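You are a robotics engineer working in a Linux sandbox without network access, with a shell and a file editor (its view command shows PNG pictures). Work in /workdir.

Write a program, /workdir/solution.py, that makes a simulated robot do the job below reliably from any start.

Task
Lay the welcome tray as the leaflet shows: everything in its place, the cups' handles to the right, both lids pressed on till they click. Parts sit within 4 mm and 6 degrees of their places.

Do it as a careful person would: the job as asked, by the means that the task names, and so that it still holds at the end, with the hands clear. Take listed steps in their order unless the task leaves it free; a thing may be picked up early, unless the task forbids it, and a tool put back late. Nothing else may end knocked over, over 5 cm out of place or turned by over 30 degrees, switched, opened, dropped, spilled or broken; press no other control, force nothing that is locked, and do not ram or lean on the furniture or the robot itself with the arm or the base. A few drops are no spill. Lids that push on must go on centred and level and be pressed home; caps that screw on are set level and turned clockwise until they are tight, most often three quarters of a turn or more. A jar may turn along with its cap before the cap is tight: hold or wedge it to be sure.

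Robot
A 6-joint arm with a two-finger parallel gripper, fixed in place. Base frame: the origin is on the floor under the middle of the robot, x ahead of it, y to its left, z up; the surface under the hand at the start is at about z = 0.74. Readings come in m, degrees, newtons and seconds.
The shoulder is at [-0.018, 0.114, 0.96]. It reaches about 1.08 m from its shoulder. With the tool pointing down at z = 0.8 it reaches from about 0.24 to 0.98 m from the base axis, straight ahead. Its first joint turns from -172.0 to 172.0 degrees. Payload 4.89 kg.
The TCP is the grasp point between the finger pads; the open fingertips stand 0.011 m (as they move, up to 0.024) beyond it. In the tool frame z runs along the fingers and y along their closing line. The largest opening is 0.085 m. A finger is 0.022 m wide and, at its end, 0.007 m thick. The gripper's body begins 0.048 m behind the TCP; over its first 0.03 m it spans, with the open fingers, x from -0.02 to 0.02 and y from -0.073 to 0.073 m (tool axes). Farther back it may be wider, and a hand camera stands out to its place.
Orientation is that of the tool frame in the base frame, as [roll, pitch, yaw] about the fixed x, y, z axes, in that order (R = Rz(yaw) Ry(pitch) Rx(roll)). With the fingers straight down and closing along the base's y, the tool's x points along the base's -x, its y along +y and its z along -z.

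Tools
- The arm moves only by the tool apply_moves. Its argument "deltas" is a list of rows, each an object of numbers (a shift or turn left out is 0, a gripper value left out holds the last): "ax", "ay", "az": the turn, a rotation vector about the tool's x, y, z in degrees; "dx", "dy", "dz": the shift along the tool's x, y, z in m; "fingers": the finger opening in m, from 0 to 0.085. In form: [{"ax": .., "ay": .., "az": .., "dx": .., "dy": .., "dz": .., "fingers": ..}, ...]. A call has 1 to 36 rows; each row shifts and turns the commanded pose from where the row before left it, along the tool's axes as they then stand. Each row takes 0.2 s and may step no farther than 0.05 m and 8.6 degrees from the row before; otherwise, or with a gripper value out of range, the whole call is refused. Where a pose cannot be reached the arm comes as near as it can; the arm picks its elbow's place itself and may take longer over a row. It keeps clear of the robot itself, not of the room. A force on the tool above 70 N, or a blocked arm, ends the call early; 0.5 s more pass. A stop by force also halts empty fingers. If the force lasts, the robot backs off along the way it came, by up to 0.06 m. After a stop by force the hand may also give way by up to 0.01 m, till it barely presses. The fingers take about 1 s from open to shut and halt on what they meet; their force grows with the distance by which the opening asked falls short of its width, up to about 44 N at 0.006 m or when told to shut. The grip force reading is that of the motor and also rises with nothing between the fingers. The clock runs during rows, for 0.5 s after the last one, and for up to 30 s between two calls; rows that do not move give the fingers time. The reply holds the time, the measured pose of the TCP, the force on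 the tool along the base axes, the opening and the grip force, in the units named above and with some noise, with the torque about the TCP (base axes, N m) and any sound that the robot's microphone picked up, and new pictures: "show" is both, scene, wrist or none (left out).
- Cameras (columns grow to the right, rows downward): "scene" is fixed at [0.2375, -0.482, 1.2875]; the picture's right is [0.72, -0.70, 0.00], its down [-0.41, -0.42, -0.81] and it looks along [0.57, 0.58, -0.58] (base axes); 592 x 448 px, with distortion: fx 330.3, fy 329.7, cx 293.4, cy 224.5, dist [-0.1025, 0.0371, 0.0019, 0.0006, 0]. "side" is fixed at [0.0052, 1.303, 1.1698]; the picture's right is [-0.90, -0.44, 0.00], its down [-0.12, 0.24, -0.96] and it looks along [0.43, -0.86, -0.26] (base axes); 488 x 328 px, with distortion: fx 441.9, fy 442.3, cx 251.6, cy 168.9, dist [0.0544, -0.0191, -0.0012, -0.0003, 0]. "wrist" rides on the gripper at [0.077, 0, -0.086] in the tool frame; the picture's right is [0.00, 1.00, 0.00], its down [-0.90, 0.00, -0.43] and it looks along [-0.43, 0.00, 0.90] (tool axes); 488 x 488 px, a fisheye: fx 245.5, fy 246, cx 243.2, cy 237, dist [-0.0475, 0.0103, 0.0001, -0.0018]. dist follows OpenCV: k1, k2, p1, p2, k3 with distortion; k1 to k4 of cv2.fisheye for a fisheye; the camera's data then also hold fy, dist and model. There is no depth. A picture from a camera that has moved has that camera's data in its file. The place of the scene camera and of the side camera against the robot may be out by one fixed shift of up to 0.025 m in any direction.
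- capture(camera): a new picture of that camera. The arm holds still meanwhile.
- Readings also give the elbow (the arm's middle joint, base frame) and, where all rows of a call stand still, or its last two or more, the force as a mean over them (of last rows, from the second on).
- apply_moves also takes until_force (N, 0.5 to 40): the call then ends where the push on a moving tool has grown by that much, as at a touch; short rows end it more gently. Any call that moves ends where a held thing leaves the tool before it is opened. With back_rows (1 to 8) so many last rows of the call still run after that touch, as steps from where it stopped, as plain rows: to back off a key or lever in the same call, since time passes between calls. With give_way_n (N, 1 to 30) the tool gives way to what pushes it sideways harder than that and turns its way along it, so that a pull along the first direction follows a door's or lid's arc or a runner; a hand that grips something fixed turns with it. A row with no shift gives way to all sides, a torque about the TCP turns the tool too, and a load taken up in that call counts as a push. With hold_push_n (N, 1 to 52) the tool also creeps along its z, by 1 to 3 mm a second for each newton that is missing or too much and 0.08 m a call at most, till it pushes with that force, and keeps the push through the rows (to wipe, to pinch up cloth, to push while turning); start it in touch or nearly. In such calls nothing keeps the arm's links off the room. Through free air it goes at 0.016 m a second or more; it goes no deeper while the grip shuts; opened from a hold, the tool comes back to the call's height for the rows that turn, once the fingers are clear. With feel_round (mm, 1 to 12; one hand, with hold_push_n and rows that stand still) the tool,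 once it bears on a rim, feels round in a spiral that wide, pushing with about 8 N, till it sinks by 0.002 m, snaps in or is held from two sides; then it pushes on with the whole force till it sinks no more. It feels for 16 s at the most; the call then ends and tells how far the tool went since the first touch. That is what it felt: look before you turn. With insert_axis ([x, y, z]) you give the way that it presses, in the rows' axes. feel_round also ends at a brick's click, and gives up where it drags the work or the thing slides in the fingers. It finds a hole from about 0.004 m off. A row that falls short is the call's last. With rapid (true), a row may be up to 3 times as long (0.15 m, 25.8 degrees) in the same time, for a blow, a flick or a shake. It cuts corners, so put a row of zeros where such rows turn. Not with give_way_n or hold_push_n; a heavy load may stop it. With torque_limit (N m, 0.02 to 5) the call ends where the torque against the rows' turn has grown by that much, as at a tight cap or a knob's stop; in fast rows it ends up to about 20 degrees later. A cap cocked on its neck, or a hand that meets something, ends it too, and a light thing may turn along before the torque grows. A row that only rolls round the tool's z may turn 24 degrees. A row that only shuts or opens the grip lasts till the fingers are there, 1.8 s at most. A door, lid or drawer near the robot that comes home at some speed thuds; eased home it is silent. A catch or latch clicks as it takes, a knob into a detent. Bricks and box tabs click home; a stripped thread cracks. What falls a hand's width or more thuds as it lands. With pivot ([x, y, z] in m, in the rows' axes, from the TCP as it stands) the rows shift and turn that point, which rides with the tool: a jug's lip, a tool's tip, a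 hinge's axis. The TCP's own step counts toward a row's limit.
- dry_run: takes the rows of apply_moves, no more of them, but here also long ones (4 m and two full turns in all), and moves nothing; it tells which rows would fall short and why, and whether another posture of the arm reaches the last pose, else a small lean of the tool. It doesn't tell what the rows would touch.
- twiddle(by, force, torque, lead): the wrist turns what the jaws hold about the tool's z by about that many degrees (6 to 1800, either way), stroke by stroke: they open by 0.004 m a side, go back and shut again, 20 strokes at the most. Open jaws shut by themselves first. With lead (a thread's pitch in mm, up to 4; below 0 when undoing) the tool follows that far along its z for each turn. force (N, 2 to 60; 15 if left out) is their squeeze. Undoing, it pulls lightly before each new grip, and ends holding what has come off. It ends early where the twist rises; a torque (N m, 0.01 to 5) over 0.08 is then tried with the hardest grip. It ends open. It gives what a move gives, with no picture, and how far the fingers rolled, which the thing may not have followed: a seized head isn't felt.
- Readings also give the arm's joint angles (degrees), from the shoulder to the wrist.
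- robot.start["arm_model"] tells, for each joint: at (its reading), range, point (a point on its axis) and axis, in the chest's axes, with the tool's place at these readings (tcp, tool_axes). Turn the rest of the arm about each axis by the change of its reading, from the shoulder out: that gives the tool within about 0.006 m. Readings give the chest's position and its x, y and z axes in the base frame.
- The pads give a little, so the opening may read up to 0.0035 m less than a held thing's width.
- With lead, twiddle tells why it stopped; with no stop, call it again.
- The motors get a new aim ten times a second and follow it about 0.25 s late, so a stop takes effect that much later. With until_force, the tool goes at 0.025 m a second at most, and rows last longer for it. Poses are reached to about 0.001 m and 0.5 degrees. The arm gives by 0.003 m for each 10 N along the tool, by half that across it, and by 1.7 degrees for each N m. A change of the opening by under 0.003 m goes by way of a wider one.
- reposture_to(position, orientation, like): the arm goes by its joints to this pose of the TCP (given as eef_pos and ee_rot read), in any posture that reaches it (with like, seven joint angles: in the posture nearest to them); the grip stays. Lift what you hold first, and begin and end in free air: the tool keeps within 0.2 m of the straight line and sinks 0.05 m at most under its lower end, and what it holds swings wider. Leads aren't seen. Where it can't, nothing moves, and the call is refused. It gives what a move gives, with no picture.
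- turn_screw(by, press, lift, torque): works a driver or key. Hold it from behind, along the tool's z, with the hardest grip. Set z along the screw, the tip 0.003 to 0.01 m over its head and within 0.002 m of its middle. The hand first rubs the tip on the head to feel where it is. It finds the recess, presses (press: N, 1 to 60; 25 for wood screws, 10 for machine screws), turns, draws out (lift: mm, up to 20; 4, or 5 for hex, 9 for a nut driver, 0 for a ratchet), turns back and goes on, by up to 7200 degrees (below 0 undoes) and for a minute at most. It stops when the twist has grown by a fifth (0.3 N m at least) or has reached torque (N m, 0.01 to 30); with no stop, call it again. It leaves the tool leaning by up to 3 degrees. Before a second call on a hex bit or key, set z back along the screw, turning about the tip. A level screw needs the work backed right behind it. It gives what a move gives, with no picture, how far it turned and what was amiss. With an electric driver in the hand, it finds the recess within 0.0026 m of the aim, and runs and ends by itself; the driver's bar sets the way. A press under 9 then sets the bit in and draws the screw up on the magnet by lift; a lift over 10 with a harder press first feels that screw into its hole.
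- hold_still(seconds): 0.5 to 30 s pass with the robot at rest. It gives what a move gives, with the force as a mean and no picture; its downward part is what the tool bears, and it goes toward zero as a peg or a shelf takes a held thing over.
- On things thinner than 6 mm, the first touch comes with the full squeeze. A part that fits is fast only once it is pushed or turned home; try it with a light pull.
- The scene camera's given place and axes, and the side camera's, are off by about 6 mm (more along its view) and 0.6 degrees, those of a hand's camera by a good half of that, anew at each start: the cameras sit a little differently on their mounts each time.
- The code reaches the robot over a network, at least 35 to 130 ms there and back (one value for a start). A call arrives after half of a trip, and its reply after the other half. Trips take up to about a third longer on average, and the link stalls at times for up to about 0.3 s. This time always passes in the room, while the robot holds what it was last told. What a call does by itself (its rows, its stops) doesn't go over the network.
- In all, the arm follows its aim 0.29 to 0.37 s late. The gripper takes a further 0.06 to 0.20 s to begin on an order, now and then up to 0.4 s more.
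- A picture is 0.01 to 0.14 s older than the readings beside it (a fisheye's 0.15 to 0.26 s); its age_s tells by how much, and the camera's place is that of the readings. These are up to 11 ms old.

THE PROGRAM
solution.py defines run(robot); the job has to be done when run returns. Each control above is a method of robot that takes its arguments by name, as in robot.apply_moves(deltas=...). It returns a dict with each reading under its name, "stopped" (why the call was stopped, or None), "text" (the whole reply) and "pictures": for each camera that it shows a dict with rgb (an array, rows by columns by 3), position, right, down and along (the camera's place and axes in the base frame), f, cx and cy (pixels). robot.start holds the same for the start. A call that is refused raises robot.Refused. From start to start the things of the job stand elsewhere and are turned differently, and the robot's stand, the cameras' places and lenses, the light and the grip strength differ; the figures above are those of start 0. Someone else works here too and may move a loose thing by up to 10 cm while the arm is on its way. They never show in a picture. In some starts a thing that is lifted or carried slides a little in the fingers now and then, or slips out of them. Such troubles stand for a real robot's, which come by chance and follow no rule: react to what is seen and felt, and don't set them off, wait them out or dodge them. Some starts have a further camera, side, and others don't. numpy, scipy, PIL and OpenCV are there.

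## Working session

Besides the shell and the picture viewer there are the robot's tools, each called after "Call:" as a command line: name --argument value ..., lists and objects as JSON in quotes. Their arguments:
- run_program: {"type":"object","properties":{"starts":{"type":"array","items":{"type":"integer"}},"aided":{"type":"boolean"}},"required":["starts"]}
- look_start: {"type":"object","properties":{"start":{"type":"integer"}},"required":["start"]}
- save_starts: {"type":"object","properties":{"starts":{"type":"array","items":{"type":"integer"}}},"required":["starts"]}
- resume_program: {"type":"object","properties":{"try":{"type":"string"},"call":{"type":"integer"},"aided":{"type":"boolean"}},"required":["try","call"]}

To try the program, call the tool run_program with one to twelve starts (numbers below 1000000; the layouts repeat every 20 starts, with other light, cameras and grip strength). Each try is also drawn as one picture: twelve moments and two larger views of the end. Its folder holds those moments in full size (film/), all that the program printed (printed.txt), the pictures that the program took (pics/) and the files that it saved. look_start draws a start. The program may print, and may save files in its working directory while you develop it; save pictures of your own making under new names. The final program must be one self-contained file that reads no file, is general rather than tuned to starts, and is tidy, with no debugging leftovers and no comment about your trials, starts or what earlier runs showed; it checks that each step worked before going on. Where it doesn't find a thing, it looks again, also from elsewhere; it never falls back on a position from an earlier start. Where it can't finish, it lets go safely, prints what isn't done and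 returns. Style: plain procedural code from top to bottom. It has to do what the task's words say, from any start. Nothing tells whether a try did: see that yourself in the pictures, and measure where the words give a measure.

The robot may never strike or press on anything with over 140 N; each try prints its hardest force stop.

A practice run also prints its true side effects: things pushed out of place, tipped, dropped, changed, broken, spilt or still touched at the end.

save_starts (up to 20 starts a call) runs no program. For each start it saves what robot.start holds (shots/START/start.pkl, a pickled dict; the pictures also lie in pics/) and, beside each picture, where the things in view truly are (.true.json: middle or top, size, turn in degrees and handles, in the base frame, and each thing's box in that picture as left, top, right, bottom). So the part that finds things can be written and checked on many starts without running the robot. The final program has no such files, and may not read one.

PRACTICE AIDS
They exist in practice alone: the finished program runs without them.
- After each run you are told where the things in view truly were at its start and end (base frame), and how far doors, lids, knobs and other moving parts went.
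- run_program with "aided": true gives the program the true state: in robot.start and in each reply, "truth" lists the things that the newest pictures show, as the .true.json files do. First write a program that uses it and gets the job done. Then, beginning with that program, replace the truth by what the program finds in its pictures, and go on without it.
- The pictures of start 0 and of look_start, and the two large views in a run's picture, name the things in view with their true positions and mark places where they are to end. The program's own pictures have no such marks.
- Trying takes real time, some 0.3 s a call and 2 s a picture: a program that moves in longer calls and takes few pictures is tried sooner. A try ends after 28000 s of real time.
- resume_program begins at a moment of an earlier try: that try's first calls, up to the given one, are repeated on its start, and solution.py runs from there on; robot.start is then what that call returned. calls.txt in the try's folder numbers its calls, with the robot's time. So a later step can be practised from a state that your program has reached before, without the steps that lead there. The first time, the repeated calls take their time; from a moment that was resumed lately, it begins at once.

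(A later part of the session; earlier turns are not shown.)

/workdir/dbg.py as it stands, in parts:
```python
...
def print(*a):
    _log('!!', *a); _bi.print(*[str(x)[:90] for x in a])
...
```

Call:
run_program --starts '[64,65,66,67,68,69,70,71,72,73]'

```text
start 64: the program ran to its end; ended at 771 s after 417 calls; force stops 0; side effects: none; picture: runs/025_start64/film.png
truly, at the start (base frame, m): walnut tray middle [0.704, 0.131, 0.753], turned -90.0 degrees; tea rack middle [0.705, 0.446, 0.758], turned -94.0 degrees; divider middle [0.619, 0.559, 0.771], turned -90.0 degrees; divider middle [0.619, 0.511, 0.771], turned -90.0 degrees; red tea pack middle [0.806, 0.625, 0.776], turned -171.0 degrees; green tea pack middle [0.725, 0.582, 0.776], turned -111.0 degrees; yellow tea pack middle [0.895, 0.507, 0.776], turned -178.0 degrees; brown coffee canister middle [0.696, -0.315, 0.77], turned -8.0 degrees; white sugar canister middle [0.706, -0.128, 0.77], turned -86.0 degrees; teal cup middle [0.838, -0.158, 0.776], turned 124.0 degrees; wood-handled spoon middle [0.582, -0.198, 0.754], turned -90.0 degrees; teal cup middle [0.896, -0.266, 0.776], turned 168.0 degrees; wood-handled spoon middle [0.582, -0.242, 0.754], turned -90.0 degrees; milk portion middle [0.484, 0.03, 0.754], turned -141.0 degrees; milk portion middle [0.495, 0.174, 0.754], turned -33.0 degrees; milk portion middle [0.804, 0.446, 0.754], turned 40.0 degrees
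truly, at the end (base frame, m): walnut tray middle [0.704, 0.131, 0.753], turned -90.0 degrees; tea rack middle [0.794, 0.22, 0.766], turned -89.0 degrees; divider middle [0.794, 0.195, 0.779], turned -89.0 degrees; divider middle [0.794, 0.245, 0.779], turned -89.0 degrees; red tea pack middle [0.794, 0.27, 0.788], turned -90.0 degrees; green tea pack middle [0.794, 0.221, 0.788], turned -90.0 degrees; yellow tea pack middle [0.795, 0.169, 0.788], turned -90.0 degrees; brown coffee canister middle [0.795, 0.082, 0.778], turned 38.0 degrees; white sugar canister middle [0.795, -0.003, 0.778], turned -70.0 degrees; teal cup middle [0.627, 0.252, 0.784], turned -90.0 degrees; wood-handled spoon middle [0.635, 0.172, 0.766], turned -90.0 degrees; teal cup middle [0.629, 0.077, 0.784], turned -90.0 degrees; wood-handled spoon middle [0.638, -0.009, 0.766], turned -90.0 degrees; milk portion middle [0.721, 0.266, 0.762], turned -110.0 degrees; milk portion middle [0.72, 0.176, 0.762], turned -33.0 degrees; milk portion middle [0.721, -0.003, 0.762], turned 10.0 degrees
coffee canister: the fingers missed it
The tray is laid.

start 65: the program ran to its end; ended at 813 s after 452 calls; force stops 0; side effects: none; picture: runs/025_start65/film.png
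truly, at the start (base frame, m): walnut tray middle [0.631, 0.153, 0.753], turned -92.0 degrees; tea rack middle [0.752, 0.484, 0.758], turned -176.0 degrees; divider middle [0.619, 0.559, 0.771], turned -90.0 degrees; divider middle [0.619, 0.511, 0.771], turned -90.0 degrees; red tea pack middle [0.541, 0.566, 0.776], turned 1.0 degrees; green tea pack middle [0.886, 0.574, 0.776], turned 178.0 degrees; yellow tea pack middle [0.583, 0.454, 0.776], turned 151.0 degrees; brown coffee canister middle [0.74, -0.267, 0.77], turned 143.0 degrees; white sugar canister middle [0.546, -0.339, 0.77], turned 157.0 degrees; teal cup middle [0.796, -0.115, 0.776], turned -73.0 degrees; wood-handled spoon middle [0.582, -0.198, 0.754], turned -90.0 degrees; teal cup middle [0.931, -0.226, 0.776], turned -134.0 degrees; wood-handled spoon middle [0.582, -0.242, 0.754], turned -90.0 degrees; milk portion middle [0.85, 0.641, 0.754], turned 83.0 degrees; milk portion middle [0.824, 0.381, 0.754], turned -85.0 degrees; milk portion middle [0.647, 0.389, 0.754], turned 86.0 degrees
truly, at the end (base frame, m): walnut tray middle [0.631, 0.153, 0.753], turned -92.0 degrees; tea rack middle [0.723, 0.238, 0.766], turned -91.0 degrees; divider middle [0.724, 0.214, 0.779], turned -91.0 degrees; divider middle [0.723, 0.264, 0.779], turned -91.0 degrees; red tea pack middle [0.726, 0.288, 0.788], turned 88.0 degrees; green tea pack middle [0.725, 0.241, 0.788], turned -91.0 degrees; yellow tea pack middle [0.721, 0.19, 0.788], turned 178.0 degrees; brown coffee canister middle [0.72, 0.1, 0.778], turned 171.0 degrees; white sugar canister middle [0.715, 0.016, 0.778], turned -175.0 degrees; teal cup middle [0.56, 0.277, 0.784], turned -93.0 degrees; wood-handled spoon middle [0.566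, 0.196, 0.766], turned -92.0 degrees; teal cup middle [0.553, 0.102, 0.784], turned -92.0 degrees; wood-handled spoon middle [0.559, 0.016, 0.766], turned -92.0 degrees; milk portion middle [0.643, 0.019, 0.762], turned 35.0 degrees; milk portion middle [0.649, 0.197, 0.762], turned -87.0 degrees; milk portion middle [0.651, 0.288, 0.762], turned 70.0 degrees
The tray is laid.

start 66: the program ran to its end; ended at 807 s after 459 calls; force stops 0; side effects: none; picture: runs/025_start66/film.png
truly, at the start (base frame, m): walnut tray middle [0.579, 0.149, 0.753], turned -91.0 degrees; tea rack middle [0.624, 0.464, 0.758], turned -86.0 degrees; divider middle [0.519, 0.559, 0.771], turned -90.0 degrees; divider middle [0.519, 0.511, 0.771], turned -90.0 degrees; red tea pack middle [0.813, 0.631, 0.776], turned 6.0 degrees; green tea pack middle [0.543, 0.403, 0.776], turned 79.0 degrees; yellow tea pack middle [0.726, 0.562, 0.776], turned -18.0 degrees; brown coffee canister middle [0.755, -0.269, 0.77], turned 141.0 degrees; white sugar canister middle [0.52, -0.354, 0.77], turned -30.0 degrees; teal cup middle [0.745, -0.119, 0.776], turned 174.0 degrees; wood-handled spoon middle [0.482, -0.198, 0.754], turned -90.0 degrees; teal cup middle [0.651, -0.234, 0.776], turned 40.0 degrees; wood-handled spoon middle [0.482, -0.242, 0.754], turned -90.0 degrees; milk portion middle [0.706, 0.647, 0.754], turned -4.0 degrees; milk portion middle [0.465, 0.396, 0.754], turned 129.0 degrees; milk portion middle [0.602, 0.605, 0.754], turned -132.0 degrees
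truly, at the end (base frame, m): walnut tray middle [0.579, 0.149, 0.753], turned -91.0 degrees; tea rack middle [0.67, 0.237, 0.766], turned -91.0 degrees; divider middle [0.67, 0.212, 0.779], turned -91.0 degrees; divider middle [0.671, 0.262, 0.779], turned -91.0 degrees; red tea pack middle [0.67, 0.287, 0.788], turned 90.0 degrees; green tea pack middle [0.67, 0.238, 0.788], turned 179.0 degrees; yellow tea pack middle [0.67, 0.185, 0.788], turned -1.0 degrees; brown coffee canister middle [0.668, 0.098, 0.778], turned 170.0 degrees; white sugar canister middle [0.668, 0.013, 0.778], turned -1.0 degrees; teal cup middle [0.503, 0.097, 0.784], turned -92.0 degrees; wood-handled spoon middle [0.512, 0.191, 0.766], turned -91.0 degrees; teal cup middle [0.505, 0.27, 0.784], turned -90.0 degrees; wood-handled spoon middle [0.509, 0.009, 0.766], turned -91.0 degrees; milk portion middle [0.595, 0.013, 0.762], turned -50.0 degrees; milk portion middle [0.597, 0.283, 0.762], turned 115.0 degrees; milk portion middle [0.595, 0.105, 0.762], turned -178.0 degrees
divider: something has been moved
The tray is laid.

start 67: the program ran to its end; ended at 831 s after 459 calls; force stops 0; side effects: none; picture: runs/025_start67/film.png
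truly, at the start (base frame, m): walnut tray middle [0.639, 0.199, 0.753], turned -92.0 degrees; tea rack middle [0.671, 0.553, 0.758], turned -92.0 degrees; divider middle [0.569, 0.609, 0.771], turned -90.0 degrees; divider middle [0.569, 0.561, 0.771], turned -90.0 degrees; red tea pack middle [0.829, 0.567, 0.776], turned 130.0 degrees; green tea pack middle [0.826, 0.472, 0.776], turned -3.0 degrees; yellow tea pack middle [0.651, 0.723, 0.776], turned -82.0 degrees; brown coffee canister middle [0.674, -0.237, 0.77], turned -117.0 degrees; white sugar canister middle [0.703, -0.084, 0.77], turned 74.0 degrees; teal cup middle [0.875, -0.091, 0.776], turned 30.0 degrees; wood-handled spoon middle [0.532, -0.148, 0.754], turned -90.0 degrees; teal cup middle [0.813, -0.211, 0.776], turned -116.0 degrees; wood-handled spoon middle [0.532, -0.192, 0.754], turned -90.0 degrees; milk portion middle [0.479, 0.64, 0.754], turned -168.0 degrees; milk portion middle [0.481, 0.573, 0.754], turned 17.0 degrees; milk portion middle [0.458, 0.241, 0.754], turned 61.0 degrees
truly, at the end (base frame, m): walnut tray middle [0.639, 0.199, 0.753], turned -92.0 degrees; tea rack middle [0.733, 0.285, 0.766], turned -92.0 degrees; divider middle [0.733, 0.26, 0.779], turned -92.0 degrees; divider middle [0.733, 0.31, 0.779], turned -92.0 degrees; red tea pack middle [0.734, 0.337, 0.788], turned 178.0 degrees; green tea pack middle [0.732, 0.285, 0.788], turned 88.0 degrees; yellow tea pack middle [0.732, 0.234, 0.788], turned -2.0 degrees; brown coffee canister middle [0.726, 0.146, 0.778], turned -89.0 degrees; white sugar canister middle [0.724, 0.061, 0.778], turned 87.0 degrees; teal cup middle [0.563, 0.148, 0.784], turned -92.0 degrees; wood-handled spoon middle [0.574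, 0.241, 0.766], turned -92.0 degrees; teal cup middle [0.568, 0.322, 0.784], turned -93.0 degrees; wood-handled spoon middle [0.569, 0.061, 0.766], turned -92.0 degrees; milk portion middle [0.656, 0.154, 0.762], turned 145.0 degrees; milk portion middle [0.657, 0.242, 0.762], turned -16.0 degrees; milk portion middle [0.66, 0.334, 0.762], turned 59.0 degrees
rack: the hand touched something
yellow pack: it slipped out of the fingers
The tray is laid.

start 68: the program ran to its end; ended at 787 s after 426 calls; force stops 0; side effects: none; picture: runs/025_start68/film.png
truly, at the start (base frame, m): walnut tray middle [0.524, 0.1, 0.753], turned -90.0 degrees; tea rack middle [0.591, 0.37, 0.758], turned -174.0 degrees; divider middle [0.469, 0.509, 0.771], turned -90.0 degrees; divider middle [0.469, 0.461, 0.771], turned -90.0 degrees; red tea pack middle [0.697, 0.451, 0.776], turned 112.0 degrees; green tea pack middle [0.468, 0.343, 0.776], turned -2.0 degrees; yellow tea pack middle [0.788, 0.528, 0.776], turned 141.0 degrees; brown coffee canister middle [0.595, -0.321, 0.77], turned 47.0 degrees; white sugar canister middle [0.555, -0.162, 0.77], turned -90.0 degrees; teal cup middle [0.638, -0.163, 0.776], turned -69.0 degrees; wood-handled spoon middle [0.447, -0.248, 0.754], turned -93.0 degrees; teal cup middle [0.808, -0.256, 0.776], turned -39.0 degrees; wood-handled spoon middle [0.432, -0.292, 0.754], turned -90.0 degrees; milk portion middle [0.47, 0.419, 0.754], turned -13.0 degrees; milk portion middle [0.322, 0.297, 0.754], turned 54.0 degrees; milk portion middle [0.383, 0.394, 0.754], turned -129.0 degrees
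truly, at the end (base frame, m): walnut tray middle [0.524, 0.1, 0.753], turned -90.0 degrees; tea rack middle [0.615, 0.187, 0.766], turned -90.0 degrees; divider middle [0.616, 0.163, 0.779], turned -90.0 degrees; divider middle [0.616, 0.212, 0.779], turned -90.0 degrees; red tea pack middle [0.617, 0.237, 0.788], turned 180.0 degrees; green tea pack middle [0.615, 0.188, 0.788], turned 90.0 degrees; yellow tea pack middle [0.614, 0.137, 0.788], turned 180.0 degrees; brown coffee canister middle [0.615, 0.05, 0.778], turned 77.0 degrees; white sugar canister middle [0.613, -0.035, 0.778], turned -74.0 degrees; teal cup middle [0.45, 0.222, 0.784], turned -91.0 degrees; wood-handled spoon middle [0.456, 0.14, 0.766], turned -90.0 degrees; teal cup middle [0.449, 0.046, 0.784], turned -91.0 degrees; wood-handled spoon middle [0.458, -0.04, 0.766], turned -90.0 degrees; milk portion middle [0.54, 0.055, 0.762], turned -117.0 degrees; milk portion middle [0.542, 0.234, 0.762], turned 39.0 degrees; milk portion middle [0.54, 0.144, 0.762], turned -158.0 degrees
coffee canister: something has shifted
The tray is laid.

start 69: the program ran to its end; ended at 1295 s after 687 calls; force stops 0; side effects: none; picture: runs/025_start69/film.png
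truly, at the start (base frame, m): walnut tray middle [0.678, 0.0, 0.753], turned 179.0 degrees; tea rack middle [0.709, 0.389, 0.758], turned -98.0 degrees; divider middle [0.619, 0.459, 0.771], turned -90.0 degrees; divider middle [0.619, 0.411, 0.771], turned -90.0 degrees; red tea pack middle [0.967, 0.309, 0.776], turned -52.0 degrees; green tea pack middle [0.83, 0.349, 0.776], turned 163.0 degrees; yellow tea pack middle [0.756, 0.241, 0.776], turned 125.0 degrees; brown coffee canister middle [0.721, -0.204, 0.77], turned 64.0 degrees; white sugar canister middle [0.636, -0.42, 0.77], turned -31.0 degrees; teal cup middle [0.821, -0.228, 0.776], turned -155.0 degrees; wood-handled spoon middle [0.582, -0.298, 0.754], turned -90.0 degrees; teal cup middle [0.801, -0.379, 0.776], turned -11.0 degrees; wood-handled spoon middle [0.582, -0.342, 0.754], turned -90.0 degrees; milk portion middle [0.516, 0.516, 0.754], turned -173.0 degrees; milk portion middle [0.653, 0.221, 0.754], turned -9.0 degrees; milk portion middle [0.701, 0.56, 0.754], turned 29.0 degrees
truly, at the end (base frame, m): walnut tray middle [0.678, 0.0, 0.753], turned 179.0 degrees; tea rack middle [0.764, -0.092, 0.766], turned -1.0 degrees; divider middle [0.739, -0.092, 0.779], turned 178.0 degrees; divider middle [0.789, -0.093, 0.779], turned 178.0 degrees; red tea pack middle [0.814, -0.093, 0.788], turned -91.0 degrees; green tea pack middle [0.764, -0.092, 0.788], turned 179.0 degrees; yellow tea pack middle [0.714, -0.091, 0.788], turned 88.0 degrees; brown coffee canister middle [0.626, -0.088, 0.778], turned 84.0 degrees; white sugar canister middle [0.542, -0.087, 0.778], turned -17.0 degrees; teal cup middle [0.801, 0.072, 0.784], turned 178.0 degrees; wood-handled spoon middle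 [0.719, 0.068, 0.766], turned 179.0 degrees; teal cup middle [0.625, 0.076, 0.784], turned 179.0 degrees; wood-handled spoon middle [0.539, 0.071, 0.766], turned 179.0 degrees; milk portion middle [0.632, -0.015, 0.762], turned 75.0 degrees; milk portion middle [0.722, -0.017, 0.762], turned -70.0 degrees; milk portion middle [0.542, -0.013, 0.762], turned -47.0 degrees
rack: the hand touched something
rack: it slipped out of the fingers
divider: it slipped out of the fingers
divider: it slipped out of the fingers
coffee canister: it slipped out of the fingers
milk: it slipped out of the fingers
milk: it slipped out of the fingers
spoon: it slipped out of the fingers
The tray is laid.

start 70: the program ran to its end; ended at 744 s after 399 calls; force stops 0; side effects: none; picture: runs/025_start70/film.png
truly, at the start (base frame, m): walnut tray middle [0.624, 0.15, 0.753], turned -90.0 degrees; tea rack middle [0.669, 0.65, 0.758], turned 102.0 degrees; divider middle [0.569, 0.559, 0.771], turned -90.0 degrees; divider middle [0.569, 0.511, 0.771], turned -90.0 degrees; red tea pack middle [0.808, 0.6, 0.776], turned 163.0 degrees; green tea pack middle [0.528, 0.391, 0.776], turned -116.0 degrees; yellow tea pack middle [0.954, 0.466, 0.776], turned -93.0 degrees; brown coffee canister middle [0.721, -0.184, 0.77], turned -174.0 degrees; white sugar canister middle [0.487, -0.362, 0.77], turned 74.0 degrees; teal cup middle [0.82, -0.164, 0.776], turned 77.0 degrees; wood-handled spoon middle [0.532, -0.198, 0.754], turned -90.0 degrees; teal cup middle [0.587, -0.325, 0.776], turned 171.0 degrees; wood-handled spoon middle [0.532, -0.242, 0.754], turned -90.0 degrees; milk portion middle [0.813, 0.45, 0.754], turned -45.0 degrees; milk portion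 middle [0.668, 0.42, 0.754], turned -1.0 degrees; milk portion middle [0.678, 0.507, 0.754], turned -91.0 degrees
truly, at the end (base frame, m): walnut tray middle [0.624, 0.15, 0.753], turned -90.0 degrees; tea rack middle [0.715, 0.238, 0.766], turned 90.0 degrees; divider middle [0.716, 0.214, 0.779], turned -90.0 degrees; divider middle [0.715, 0.264, 0.779], turned -90.0 degrees; red tea pack middle [0.716, 0.288, 0.788], turned 180.0 degrees; green tea pack middle [0.716, 0.24, 0.788], turned -90.0 degrees; yellow tea pack middle [0.715, 0.188, 0.788], turned 0.0 degrees; brown coffee canister middle [0.714, 0.099, 0.778], turned -144.0 degrees; white sugar canister middle [0.714, 0.015, 0.778], turned 119.0 degrees; teal cup middle [0.549, 0.097, 0.784], turned -90.0 degrees; wood-handled spoon middle [0.557, 0.19, 0.766], turned -90.0 degrees; teal cup middle [0.55, 0.272, 0.784], turned -91.0 degrees; wood-handled spoon middle [0.558, 0.011, 0.766], turned -90.0 degrees; milk portion middle [0.64, 0.015, 0.762], turned -74.0 degrees; milk portion middle [0.64, 0.196, 0.762], turned -32.0 degrees; milk portion middle [0.641, 0.106, 0.762], turned -121.0 degrees
The tray is laid.

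start 71: the program ran to its end; ended at 770 s after 427 calls; force stops 0; side effects: none; picture: runs/025_start71/film.png
truly, at the start (base frame, m): walnut tray middle [0.553, 0.074, 0.753], turned -100.0 degrees; tea rack middle [0.676, 0.595, 0.758], turned -5.0 degrees; divider middle [0.469, 0.459, 0.771], turned -90.0 degrees; divider middle [0.469, 0.411, 0.771], turned -90.0 degrees; red tea pack middle [0.617, 0.357, 0.776], turned -109.0 degrees; green tea pack middle [0.454, 0.557, 0.776], turned 78.0 degrees; yellow tea pack middle [0.401, 0.346, 0.776], turned -74.0 degrees; brown coffee canister middle [0.503, -0.48, 0.77], turned -109.0 degrees; white sugar canister middle [0.674, -0.186, 0.77], turned -94.0 degrees; teal cup middle [0.781, -0.238, 0.776], turned 152.0 degrees; wood-handled spoon middle [0.432, -0.298, 0.754], turned -90.0 degrees; teal cup middle [0.669, -0.395, 0.776], turned 163.0 degrees; wood-handled spoon middle [0.432, -0.342, 0.754], turned -90.0 degrees; milk portion middle [0.634, 0.47, 0.754], turned 139.0 degrees; milk portion middle [0.369, 0.484, 0.754], turned 25.0 degrees; milk portion middle [0.527, 0.509, 0.754], turned 64.0 degrees
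truly, at the end (base frame, m): walnut tray middle [0.553, 0.074, 0.753], turned -100.0 degrees; tea rack middle [0.658, 0.145, 0.766], turned 80.0 degrees; divider middle [0.654, 0.121, 0.779], turned -100.0 degrees; divider middle [0.662, 0.17, 0.779], turned -100.0 degrees; red tea pack middle [0.666, 0.195, 0.788], turned -10.0 degrees; green tea pack middle [0.657, 0.145, 0.788], turned 80.0 degrees; yellow tea pack middle [0.649, 0.096, 0.788], turned -10.0 degrees; brown coffee canister middle [0.632, 0.009, 0.778], turned -58.0 degrees; white sugar canister middle [0.62, -0.075, 0.778], turned -89.0 degrees; teal cup middle [0.47, 0.035, 0.784], turned -101.0 degrees; wood-handled spoon middle [0.493, 0.124, 0.766], turned -100.0 degrees; teal cup middle [0.501, 0.206, 0.784], turned -101.0 degrees; wood-handled spoon middle [0.463, -0.052, 0.766], turned -100.0 degrees; milk portion middle [0.545, -0.061, 0.762], turned 84.0 degrees; milk portion middle [0.578, 0.114, 0.762], turned -15.0 degrees; milk portion middle [0.562, 0.026, 0.762], turned 24.0 degrees
cup: it slipped out of the fingers
The tray is laid.

start 72: the program ran to its end; ended at 759 s after 403 calls; force stops 0; side effects: none; picture: runs/025_start72/film.png
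truly, at the start (base frame, m): walnut tray middle [0.619, 0.111, 0.753], turned -96.0 degrees; tea rack middle [0.608, 0.432, 0.758], turned -86.0 degrees; divider middle [0.519, 0.509, 0.771], turned -90.0 degrees; divider middle [0.519, 0.461, 0.771], turned -90.0 degrees; red tea pack middle [0.449, 0.482, 0.776], turned 180.0 degrees; green tea pack middle [0.717, 0.396, 0.776], turned -63.0 degrees; yellow tea pack middle [0.834, 0.496, 0.776], turned 154.0 degrees; brown coffee canister middle [0.821, -0.171, 0.77], turned 14.0 degrees; white sugar canister middle [0.474, -0.372, 0.77], turned 175.0 degrees; teal cup middle [0.666, -0.228, 0.776], turned -54.0 degrees; wood-handled spoon middle [0.482, -0.248, 0.754], turned -90.0 degrees; teal cup middle [0.639, -0.383, 0.776], turned 27.0 degrees; wood-handled spoon middle [0.482, -0.292, 0.754], turned -90.0 degrees; milk portion middle [0.722, 0.482, 0.754], turned 87.0 degrees; milk portion middle [0.406, 0.285, 0.754], turned -147.0 degrees; milk portion middle [0.439, 0.382, 0.754], turned 164.0 degrees
truly, at the end (base frame, m): walnut tray middle [0.619, 0.111, 0.753], turned -96.0 degrees; tea rack middle [0.717, 0.191, 0.766], turned -96.0 degrees; divider middle [0.714, 0.167, 0.779], turned -95.0 degrees; divider middle [0.72, 0.216, 0.779], turned -96.0 degrees; red tea pack middle [0.723, 0.242, 0.788], turned -96.0 degrees; green tea pack middle [0.717, 0.191, 0.788], turned -6.0 degrees; yellow tea pack middle [0.714, 0.14, 0.788], turned 174.0 degrees; brown coffee canister middle [0.703, 0.053, 0.778], turned 39.0 degrees; white sugar canister middle [0.696, -0.032, 0.778], turned -146.0 degrees; teal cup middle [0.555, 0.24, 0.784], turned -96.0 degrees; wood-handled spoon middle [0.555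, 0.158, 0.766], turned -96.0 degrees; teal cup middle [0.54, 0.066, 0.784], turned -95.0 degrees; wood-handled spoon middle [0.539, -0.021, 0.766], turned -96.0 degrees; milk portion middle [0.622, -0.025, 0.762], turned 36.0 degrees; milk portion middle [0.649, 0.243, 0.762], turned -153.0 degrees; milk portion middle [0.64, 0.155, 0.762], turned 143.0 degrees
The tray is laid.

start 73: the program ran to its end; ended at 767 s after 446 calls; force stops 0; side effects: none; picture: runs/025_start73/film.png
truly, at the start (base frame, m): walnut tray middle [0.524, 0.05, 0.753], turned -90.0 degrees; tea rack middle [0.584, 0.423, 0.758], turned 88.0 degrees; divider middle [0.469, 0.459, 0.771], turned -90.0 degrees; divider middle [0.469, 0.411, 0.771], turned -90.0 degrees; red tea pack middle [0.41, 0.312, 0.776], turned -121.0 degrees; green tea pack middle [0.797, 0.209, 0.776], turned 114.0 degrees; yellow tea pack middle [0.782, 0.378, 0.776], turned -51.0 degrees; brown coffee canister middle [0.342, -0.093, 0.77], turned -11.0 degrees; white sugar canister middle [0.568, -0.28, 0.77], turned -87.0 degrees; teal cup middle [0.659, -0.259, 0.776], turned 113.0 degrees; wood-handled spoon middle [0.432, -0.298, 0.754], turned -90.0 degrees; teal cup middle [0.622, -0.407, 0.776], turned 2.0 degrees; wood-handled spoon middle [0.432, -0.342, 0.754], turned -90.0 degrees; milk portion middle [0.574, 0.588, 0.754], turned 140.0 degrees; milk portion middle [0.367, 0.458, 0.754], turned 153.0 degrees; milk portion middle [0.673, 0.467, 0.754], turned -167.0 degrees
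truly, at the end (base frame, m): walnut tray middle [0.524, 0.05, 0.753], turned -90.0 degrees; tea rack middle [0.615, 0.139, 0.766], turned 90.0 degrees; divider middle [0.615, 0.113, 0.779], turned -90.0 degrees; divider middle [0.614, 0.164, 0.779], turned -90.0 degrees; red tea pack middle [0.614, 0.189, 0.788], turned -90.0 degrees; green tea pack middle [0.615, 0.138, 0.788], turned 179.0 degrees; yellow tea pack middle [0.615, 0.088, 0.788], turned 179.0 degrees; brown coffee canister middle [0.613, -0.001, 0.778], turned 21.0 degrees; white sugar canister middle [0.614, -0.085, 0.778], turned -57.0 degrees; teal cup middle [0.449, 0.171, 0.784], turned -91.0 degrees; wood-handled spoon middle [0.457, 0.09, 0.766], turned -90.0 degrees; teal cup middle [0.447, -0.003, 0.784], turned -92.0 degrees; wood-handled spoon middle [0.457, -0.089, 0.766], turned -90.0 degrees; milk portion middle [0.541, -0.084, 0.762], turned 65.0 degrees; milk portion middle [0.541, 0.185, 0.762], turned 108.0 degrees; milk portion middle [0.54, 0.006, 0.762], turned 148.0 degrees
lid: the fingers missed it
The tray is laid.
```

```bash
cd /workdir; ls runs/025_start69 runs/025_start69/film; ls runs/025_start69/pics | tail -3; cat runs/025_start69/printed.txt | cut -c1-300; grep -l "truly" -r runs/025_start69 | head; python3 -c "
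from PIL import Image
import glob
for f in sorted(glob.glob('runs/025_start69/film/*'))[-4:]+['runs/025_start69/film.png']: print(f,Image.open(f).size)"
```

```text
runs/025_start69:
calls.txt
film
film.png
pics
printed.txt
solution.py

runs/025_start69/film:
00_0s.png
01_37s.png
02_99s.png
03_148s.png
04_212s.png
05_326s.png
06_453s.png
07_690s.png
08_809s.png
09_946s.png
10_1167s.png
11_1295s.png
741_wrist.png
743_wrist.json
743_wrist.png
rack: the hand touched something
rack: it slipped out of the fingers
divider: it slipped out of the fingers
divider: it slipped out of the fingers
coffee canister: it slipped out of the fingers
milk: it slipped out of the fingers
milk: it slipped out of the fingers
spoon: it slipped out of the fingers
The tray is laid.
runs/025_start69/film/08_809s.png (640, 400)
runs/025_start69/film/09_946s.png (640, 400)
runs/025_start69/film/10_1167s.png (640, 400)
runs/025_start69/film/11_1295s.png (640, 400)
runs/025_start69/film.png (1280, 1000)
```

View /workdir/runs/025_start69/film.png

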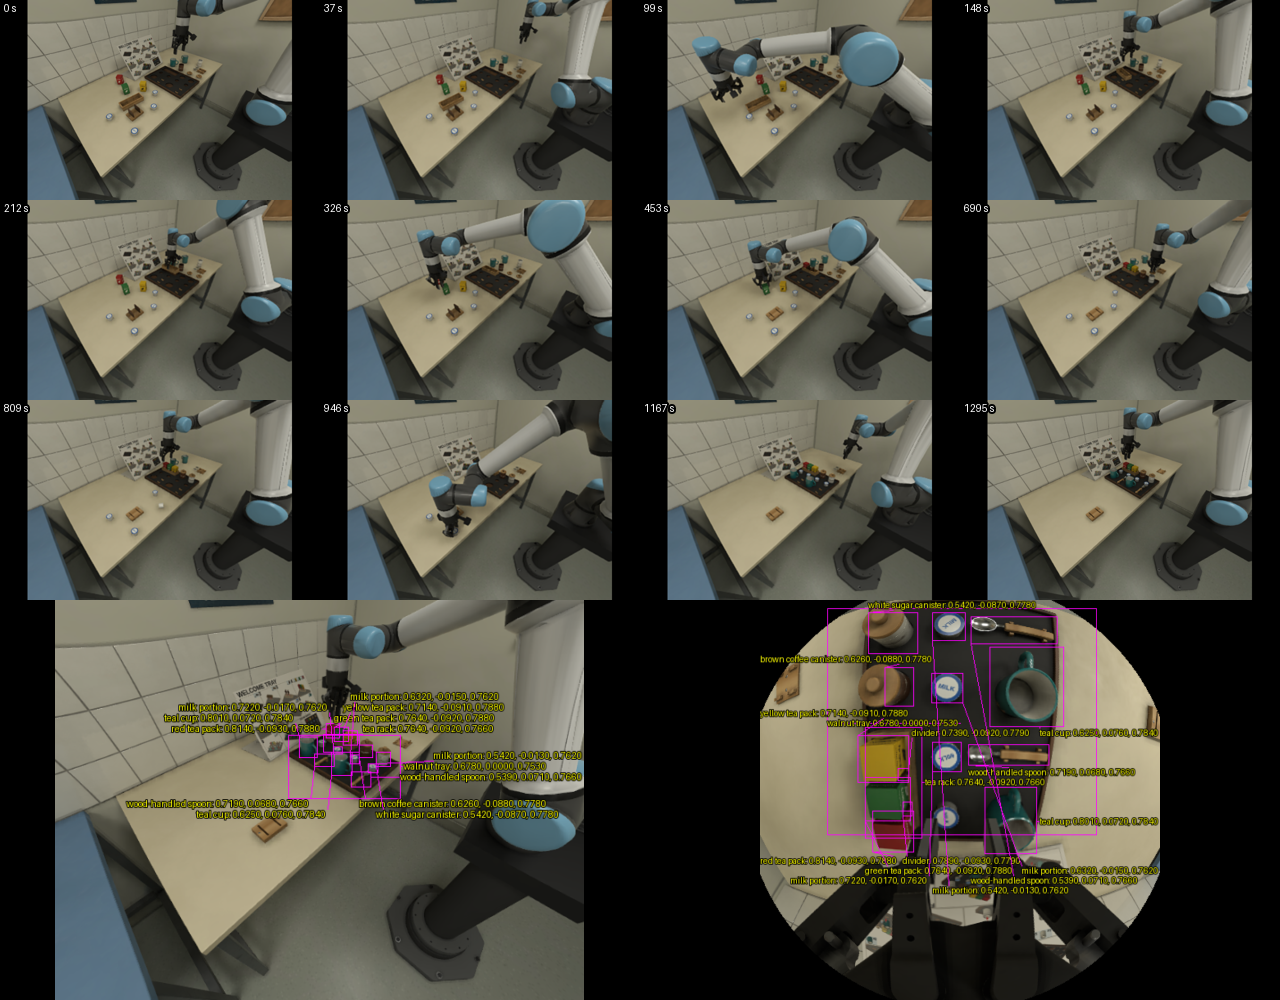

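```bash
cd /workdir; cat > meas.py <<'E'
"""measure pasted end truth: start: tray x y yaw; then x y [yaw] for rack div div red green yellow coffee sugar cup spoon cup spoon milk*3 (mm)"""
import sys, numpy as np
P=dict(rack=[(-88,90)],div=[(-113,90),(-63,90)],red=[(-138,90)],green=[(-88,90)],yellow=[(-38,90)],coffee=[(50,90)],sugar=[(135,90)],cup=[(-135+13,-75),(40+13,-75)],spoon=[(-40,-67.3),(140,-67.3)],milk=[(x,17) for x in(-135,-45,45,135)])
per=dict(rack=180,div=180,red=90,green=90,yellow=90,cup=360,spoon=360)
K='rack div div red green yellow coffee sugar cup spoon cup spoon milk milk milk'.split()
for l in sys.stdin:
    if not l.strip(): continue
    n,r=l.split(':'); it=[list(map(float,x.split())) for x in r.split(';')]; t=it[0]; a=np.radians(t[2]); R=np.array([[np.cos(a),np.sin(a)],[-np.sin(a),np.cos(a)]])
    d=[];g=[]
    for k,v in zip(K,it[1:]):
        p=R@(np.array(v[:2])-t[:2]); d.append((min(np.linalg.norm(p-q) for q in P[k]),k))
        if k in per: g.append((abs((v[2]-t[2]+per[k]/2)%per[k]-per[k]/2),k))
    print(n,len(it)-1,'worst mm %.1f %s'%max(d),'worst deg %.0f %s'%max(g),' '.join('%.1f'%x for x,_ in d))
E
python3 meas.py <<'E'
64: 704 131 -90;794 220 -89;794 195 -89;794 245 -89;794 270 -90;794 221 -90;795 169 -90;795 82;795 -3;627 252 -90;635 172 -90;629 77 -90;638 -9 -90;721 266;720 176;721 -3
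65: 631 153 -92;723 238 -91;724 214 -91;723 264 -91;726 288 88;725 241 -91;721 190 178;720 100;715 16;560 277 -93;566 196 -92;553 102 -92;559 16 -92;643 19;649 197;651 288
66: 579 149 -91;670 237 -91;670 212 -91;671 262 -91;670 287 90;670 238 179;670 185 -1;668 98;668 13;503 97 -92;512 191 -91;505 270 -90;509 9 -91;595 13;597 283;595 105
67: 639 199 -92;733 285 -92;733 260 -92;733 310 -92;734 337 178;732 285 88;732 234 -2;726 146;724 61;563 148 -92;574 241 -92;568 322 -93;569 61 -92;656 154;657 242;660 334
68: 524 100 -90;615 187 -90;616 163 -90;616 212 -90;617 237 180;615 188 90;614 137 180;615 50;613 -35;450 222 -91;456 140 -90;449 46 -91;458 -40 -90;540 55;542 234;540 144
69: 678 0 179;764 -92 -1;739 -92 178;789 -93 178;814 -93 -91;764 -92 179;714 -91 88;626 -88;542 -87;801 72 178;719 68 179;625 76 179;539 71 179;632 -15;722 -17;542 -13
70: 624 150 -90;715 238 90;716 214 -90;715 264 -90;716 288 180;716 240 -90;715 188 0;714 99;714 15;549 97 -90;557 190 -90;550 272 -91;558 11 -90;640 15;640 196;641 106
71: 553 74 -100;658 145 80;654 121 -100;662 170 -100;666 195 -10;657 145 80;649 96 -10;632 9;620 -75;470 35 -101;493 124 -100;501 206 -101;463 -52 -100;545 -61;578 114;562 26
72: 619 111 -96;717 191 -96;714 167 -95;720 216 -96;723 242 -96;717 191 -6;714 140 174;703 53;696 -32;555 240 -96;555 158 -96;540 66 -95;539 -21 -96;622 -25;649 243;640 155
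73: 524 50 -90;615 139 90;615 113 -90;614 164 -90;614 189 -90;615 138 179;615 88 179;613 -1;614 -85;449 171 -91;457 90 -90;447 -3 -92;457 -89 -90;541 -84;541 185;540 6
E
cat > lastpics.py <<'E'
import sys,glob,cv2,numpy as np
ims=[]
for d in sorted(glob.glob(f'runs/{sys.argv[1]}_start*')):
    f=sorted(glob.glob(d+'/pics/*_wrist.png'),key=lambda p:int(p.split('/')[-1].split('_')[0]))[-1]
    im=cv2.imread(f)[0:330,44:444].copy(); cv2.putText(im,d.split('start')[1],(4,22),0,.8,(0,255,255),2); ims.append(im)
while len(ims)%4: ims.append(0*ims[0])
cv2.imwrite('v/a.png',np.vstack([np.hstack(ims[i:i+4]) for i in range(0,len(ims),4)]))
E
python3 lastpics.py 025
```

```text
64 15 worst mm 2.2 cup worst deg 1 rack 1.0 1.0 1.0 1.0 2.0 1.0 1.4 1.4 2.2 2.0 1.0 1.3 0.0 1.0 1.0
65 15 worst mm 3.3 green worst deg 1 rack 1.0 1.5 2.2 0.3 3.3 2.5 0.8 1.6 0.6 1.1 1.4 0.6 1.5 0.7 1.8
66 15 worst mm 2.6 green worst deg 1 red 1.7 1.6 1.6 2.1 2.6 0.5 0.6 1.5 0.3 0.9 2.6 1.2 1.5 1.5 1.3
67 15 worst mm 3.2 red worst deg 1 cup 1.5 2.2 1.2 3.2 1.2 1.7 1.2 0.2 1.0 0.9 1.6 2.2 1.7 1.5 1.0
68 15 worst mm 3.2 red worst deg 1 cup 1.4 2.0 2.2 3.2 1.0 1.0 1.0 1.0 1.0 0.7 1.0 1.3 1.0 1.4 1.4
69 15 worst mm 1.8 milk worst deg 1 yellow 0.6 1.0 1.1 0.7 0.6 0.5 1.2 0.8 0.9 1.4 1.3 1.3 1.4 1.0 1.8
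70 15 worst mm 2.8 green worst deg 1 cup 1.0 2.2 1.4 2.0 2.8 1.0 1.0 0.0 0.0 0.3 1.0 1.6 1.0 1.4 1.0
71 15 worst mm 1.9 sugar worst deg 1 cup 1.1 1.5 0.8 0.8 0.1 0.8 1.0 1.9 0.2 1.3 1.4 0.6 1.6 1.4 0.7
72 15 worst mm 3.2 red worst deg 1 div 2.0 3.0 2.1 3.2 2.0 1.6 1.2 1.7 2.2 1.3 1.1 1.6 0.2 1.1 1.2
73 15 worst mm 2.0 cup worst deg 2 cup 1.4 1.0 1.0 1.0 1.0 1.0 1.4 0.0 1.0 0.3 2.0 1.0 1.0 0.0 1.4
```

View /workdir/v/a.png

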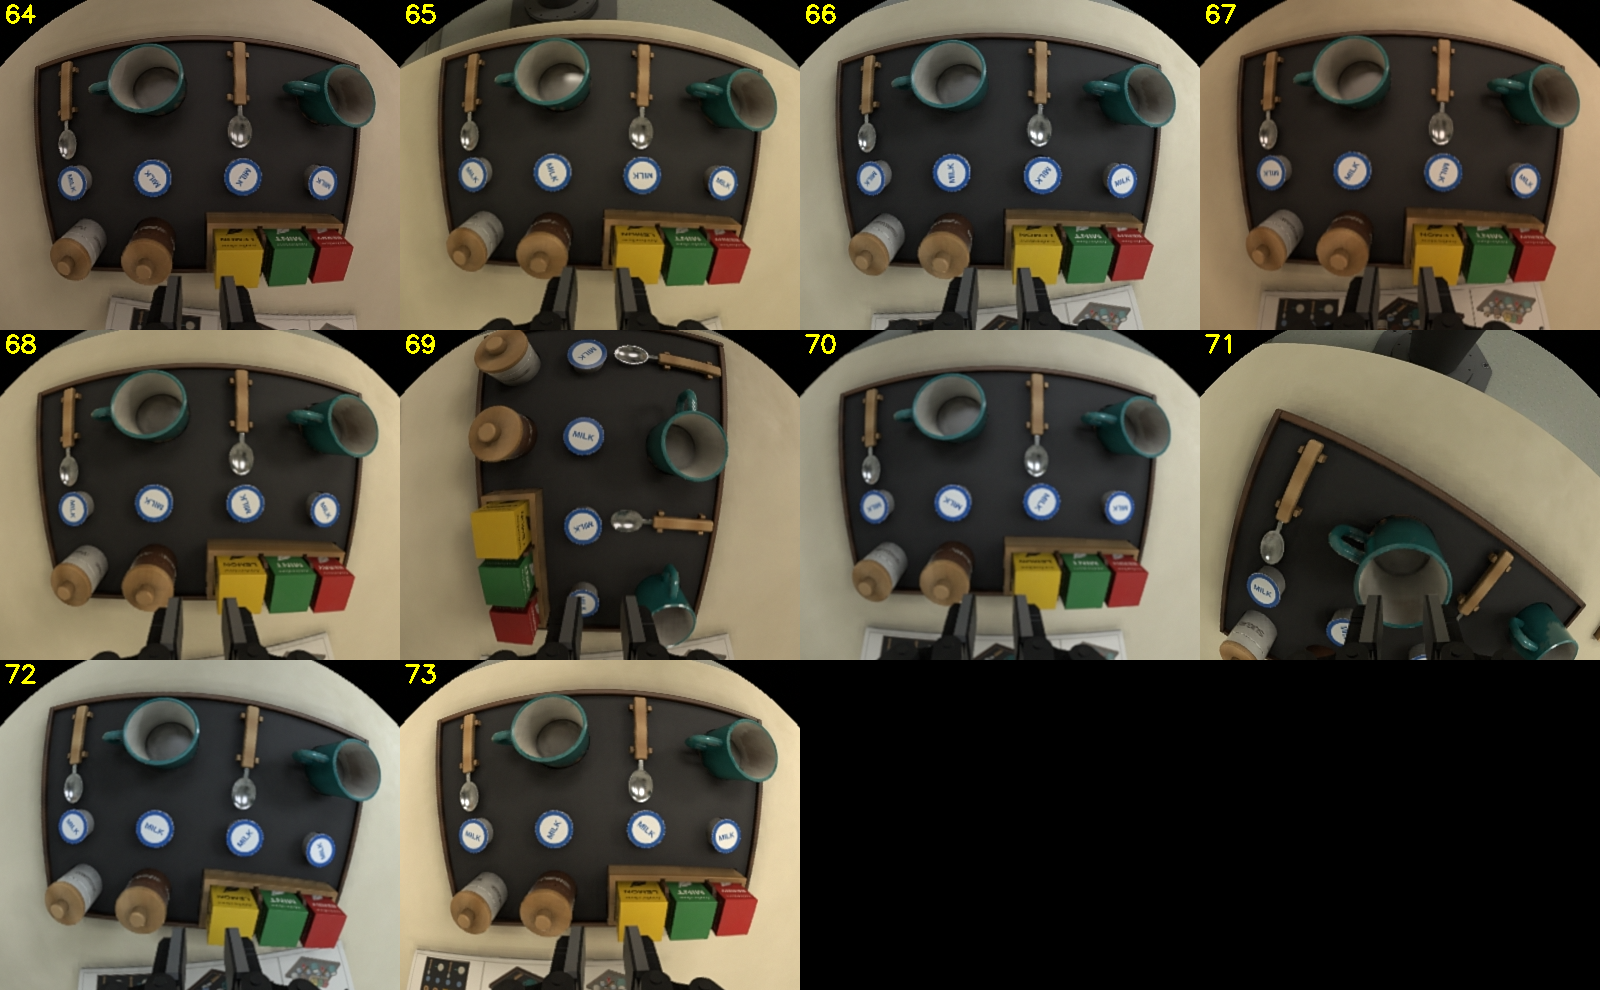

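```bash
cd /workdir; cat > m025.txt <<'E'
64: 704 131 -90;794 220 -89;794 195 -89;794 245 -89;794 270 -90;794 221 -90;795 169 -90;795 82;795 -3;627 252 -90;635 172 -90;629 77 -90;638 -9 -90;721 266;720 176;721 -3
65: 631 153 -92;723 238 -91;724 214 -91;723 264 -91;726 288 88;725 241 -91;721 190 178;720 100;715 16;560 277 -93;566 196 -92;553 102 -92;559 16 -92;643 19;649 197;651 288
66: 579 149 -91;670 237 -91;670 212 -91;671 262 -91;670 287 90;670 238 179;670 185 -1;668 98;668 13;503 97 -92;512 191 -91;505 270 -90;509 9 -91;595 13;597 283;595 105
67: 639 199 -92;733 285 -92;733 260 -92;733 310 -92;734 337 178;732 285 88;732 234 -2;726 146;724 61;563 148 -92;574 241 -92;568 322 -93;569 61 -92;656 154;657 242;660 334
68: 524 100 -90;615 187 -90;616 163 -90;616 212 -90;617 237 180;615 188 90;614 137 180;615 50;613 -35;450 222 -91;456 140 -90;449 46 -91;458 -40 -90;540 55;542 234;540 144
69: 678 0 179;764 -92 -1;739 -92 178;789 -93 178;814 -93 -91;764 -92 179;714 -91 88;626 -88;542 -87;801 72 178;719 68 179;625 76 179;539 71 179;632 -15;722 -17;542 -13
70: 624 150 -90;715 238 90;716 214 -90;715 264 -90;716 288 180;716 240 -90;715 188 0;714 99;714 15;549 97 -90;557 190 -90;550 272 -91;558 11 -90;640 15;640 196;641 106
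71: 553 74 -100;658 145 80;654 121 -100;662 170 -100;666 195 -10;657 145 80;649 96 -10;632 9;620 -75;470 35 -101;493 124 -100;501 206 -101;463 -52 -100;545 -61;578 114;562 26
72: 619 111 -96;717 191 -96;714 167 -95;720 216 -96;723 242 -96;717 191 -6;714 140 174;703 53;696 -32;555 240 -96;555 158 -96;540 66 -95;539 -21 -96;622 -25;649 243;640 155
73: 524 50 -90;615 139 90;615 113 -90;614 164 -90;614 189 -90;615 138 179;615 88 179;613 -1;614 -85;449 171 -91;457 90 -90;447 -3 -92;457 -89 -90;541 -84;541 185;540 6
E
cat > meas2.py <<'E'
import sys, numpy as np
np.set_printoptions(precision=1,suppress=True,linewidth=200)
Q=np.array([(-88,90),(-138,90),(-88,90),(-38,90)]); A=[]
for l in sys.stdin:
    n,r=l.split(':'); it=[list(map(float,x.split())) for x in r.split(';')]; t=it[0]; a=np.radians(t[2]); R=np.array([[np.cos(a),np.sin(a)],[-np.sin(a),np.cos(a)]])
    d=np.array([R@(np.array(it[i][:2])-t[:2]) for i in (1,4,5,6)])-Q; A.append(d); print(n,d.ravel(), np.linalg.norm(d[1:]-d[0],axis=1))
print(np.mean(A,0).ravel(),np.std(A,0).ravel())
E
python3 meas2.py < m025.txt; ls runs/025_start71/pics | tail -8; python3 - <<'E'
import cv2,glob,numpy as np
f=sorted(glob.glob('/workdir/runs/025_start71/pics/*_wrist.png'))[-3:]
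cv2.imwrite('/workdir/v/a.png',np.hstack([cv2.imread(x) for x in f]))
E
```

```text
64 [-1.  0. -1.  0. -2.  0.  0.  1.] [0.  1.  1.4]
65 [-0.2 -1.  -0.2  0.2 -3.2  0.9 -2.1 -1.3] [1.3 3.6 2. ]
66 [-1.6 -0.5 -1.6 -1.4 -2.6 -0.6  0.4  0.4] [0.9 1.  2.2]
67 [-1.2  0.9 -3.2  0.1 -1.2 -0.1 -0.2  1.7] [2.2 1.  1.3]
68 [1. 1. 1. 3. 0. 1. 1. 0.] [2. 1. 1.]
69 [0.4 0.5 0.4 0.6 0.4 0.5 0.4 0.4] [0.1 0.  0.1]
70 [ 0.  1.  0.  2. -2.  2.  0.  1.] [1.  2.2 0. ]
71 [-0.2  1.1 -0.8  0.3  0.   0.1 -0.3  0.7] [1.  1.  0.4]
72 [-1.8 -0.9 -3.2 -0.3 -1.8 -0.9 -0.8  1.4] [1.5 0.  2.6]
73 [-1.  1. -1.  0.  0.  1.  0.  1.] [1. 1. 1.]
[-0.6  0.3 -1.   0.5 -1.2  0.4 -0.2  0.6] [0.9 0.8 1.3 1.2 1.2 0.8 0.8 0.8]
461_wrist.json
461_wrist.png
470_wrist.json
470_wrist.png
472_wrist.json
472_wrist.png
474_wrist.json
474_wrist.png
```

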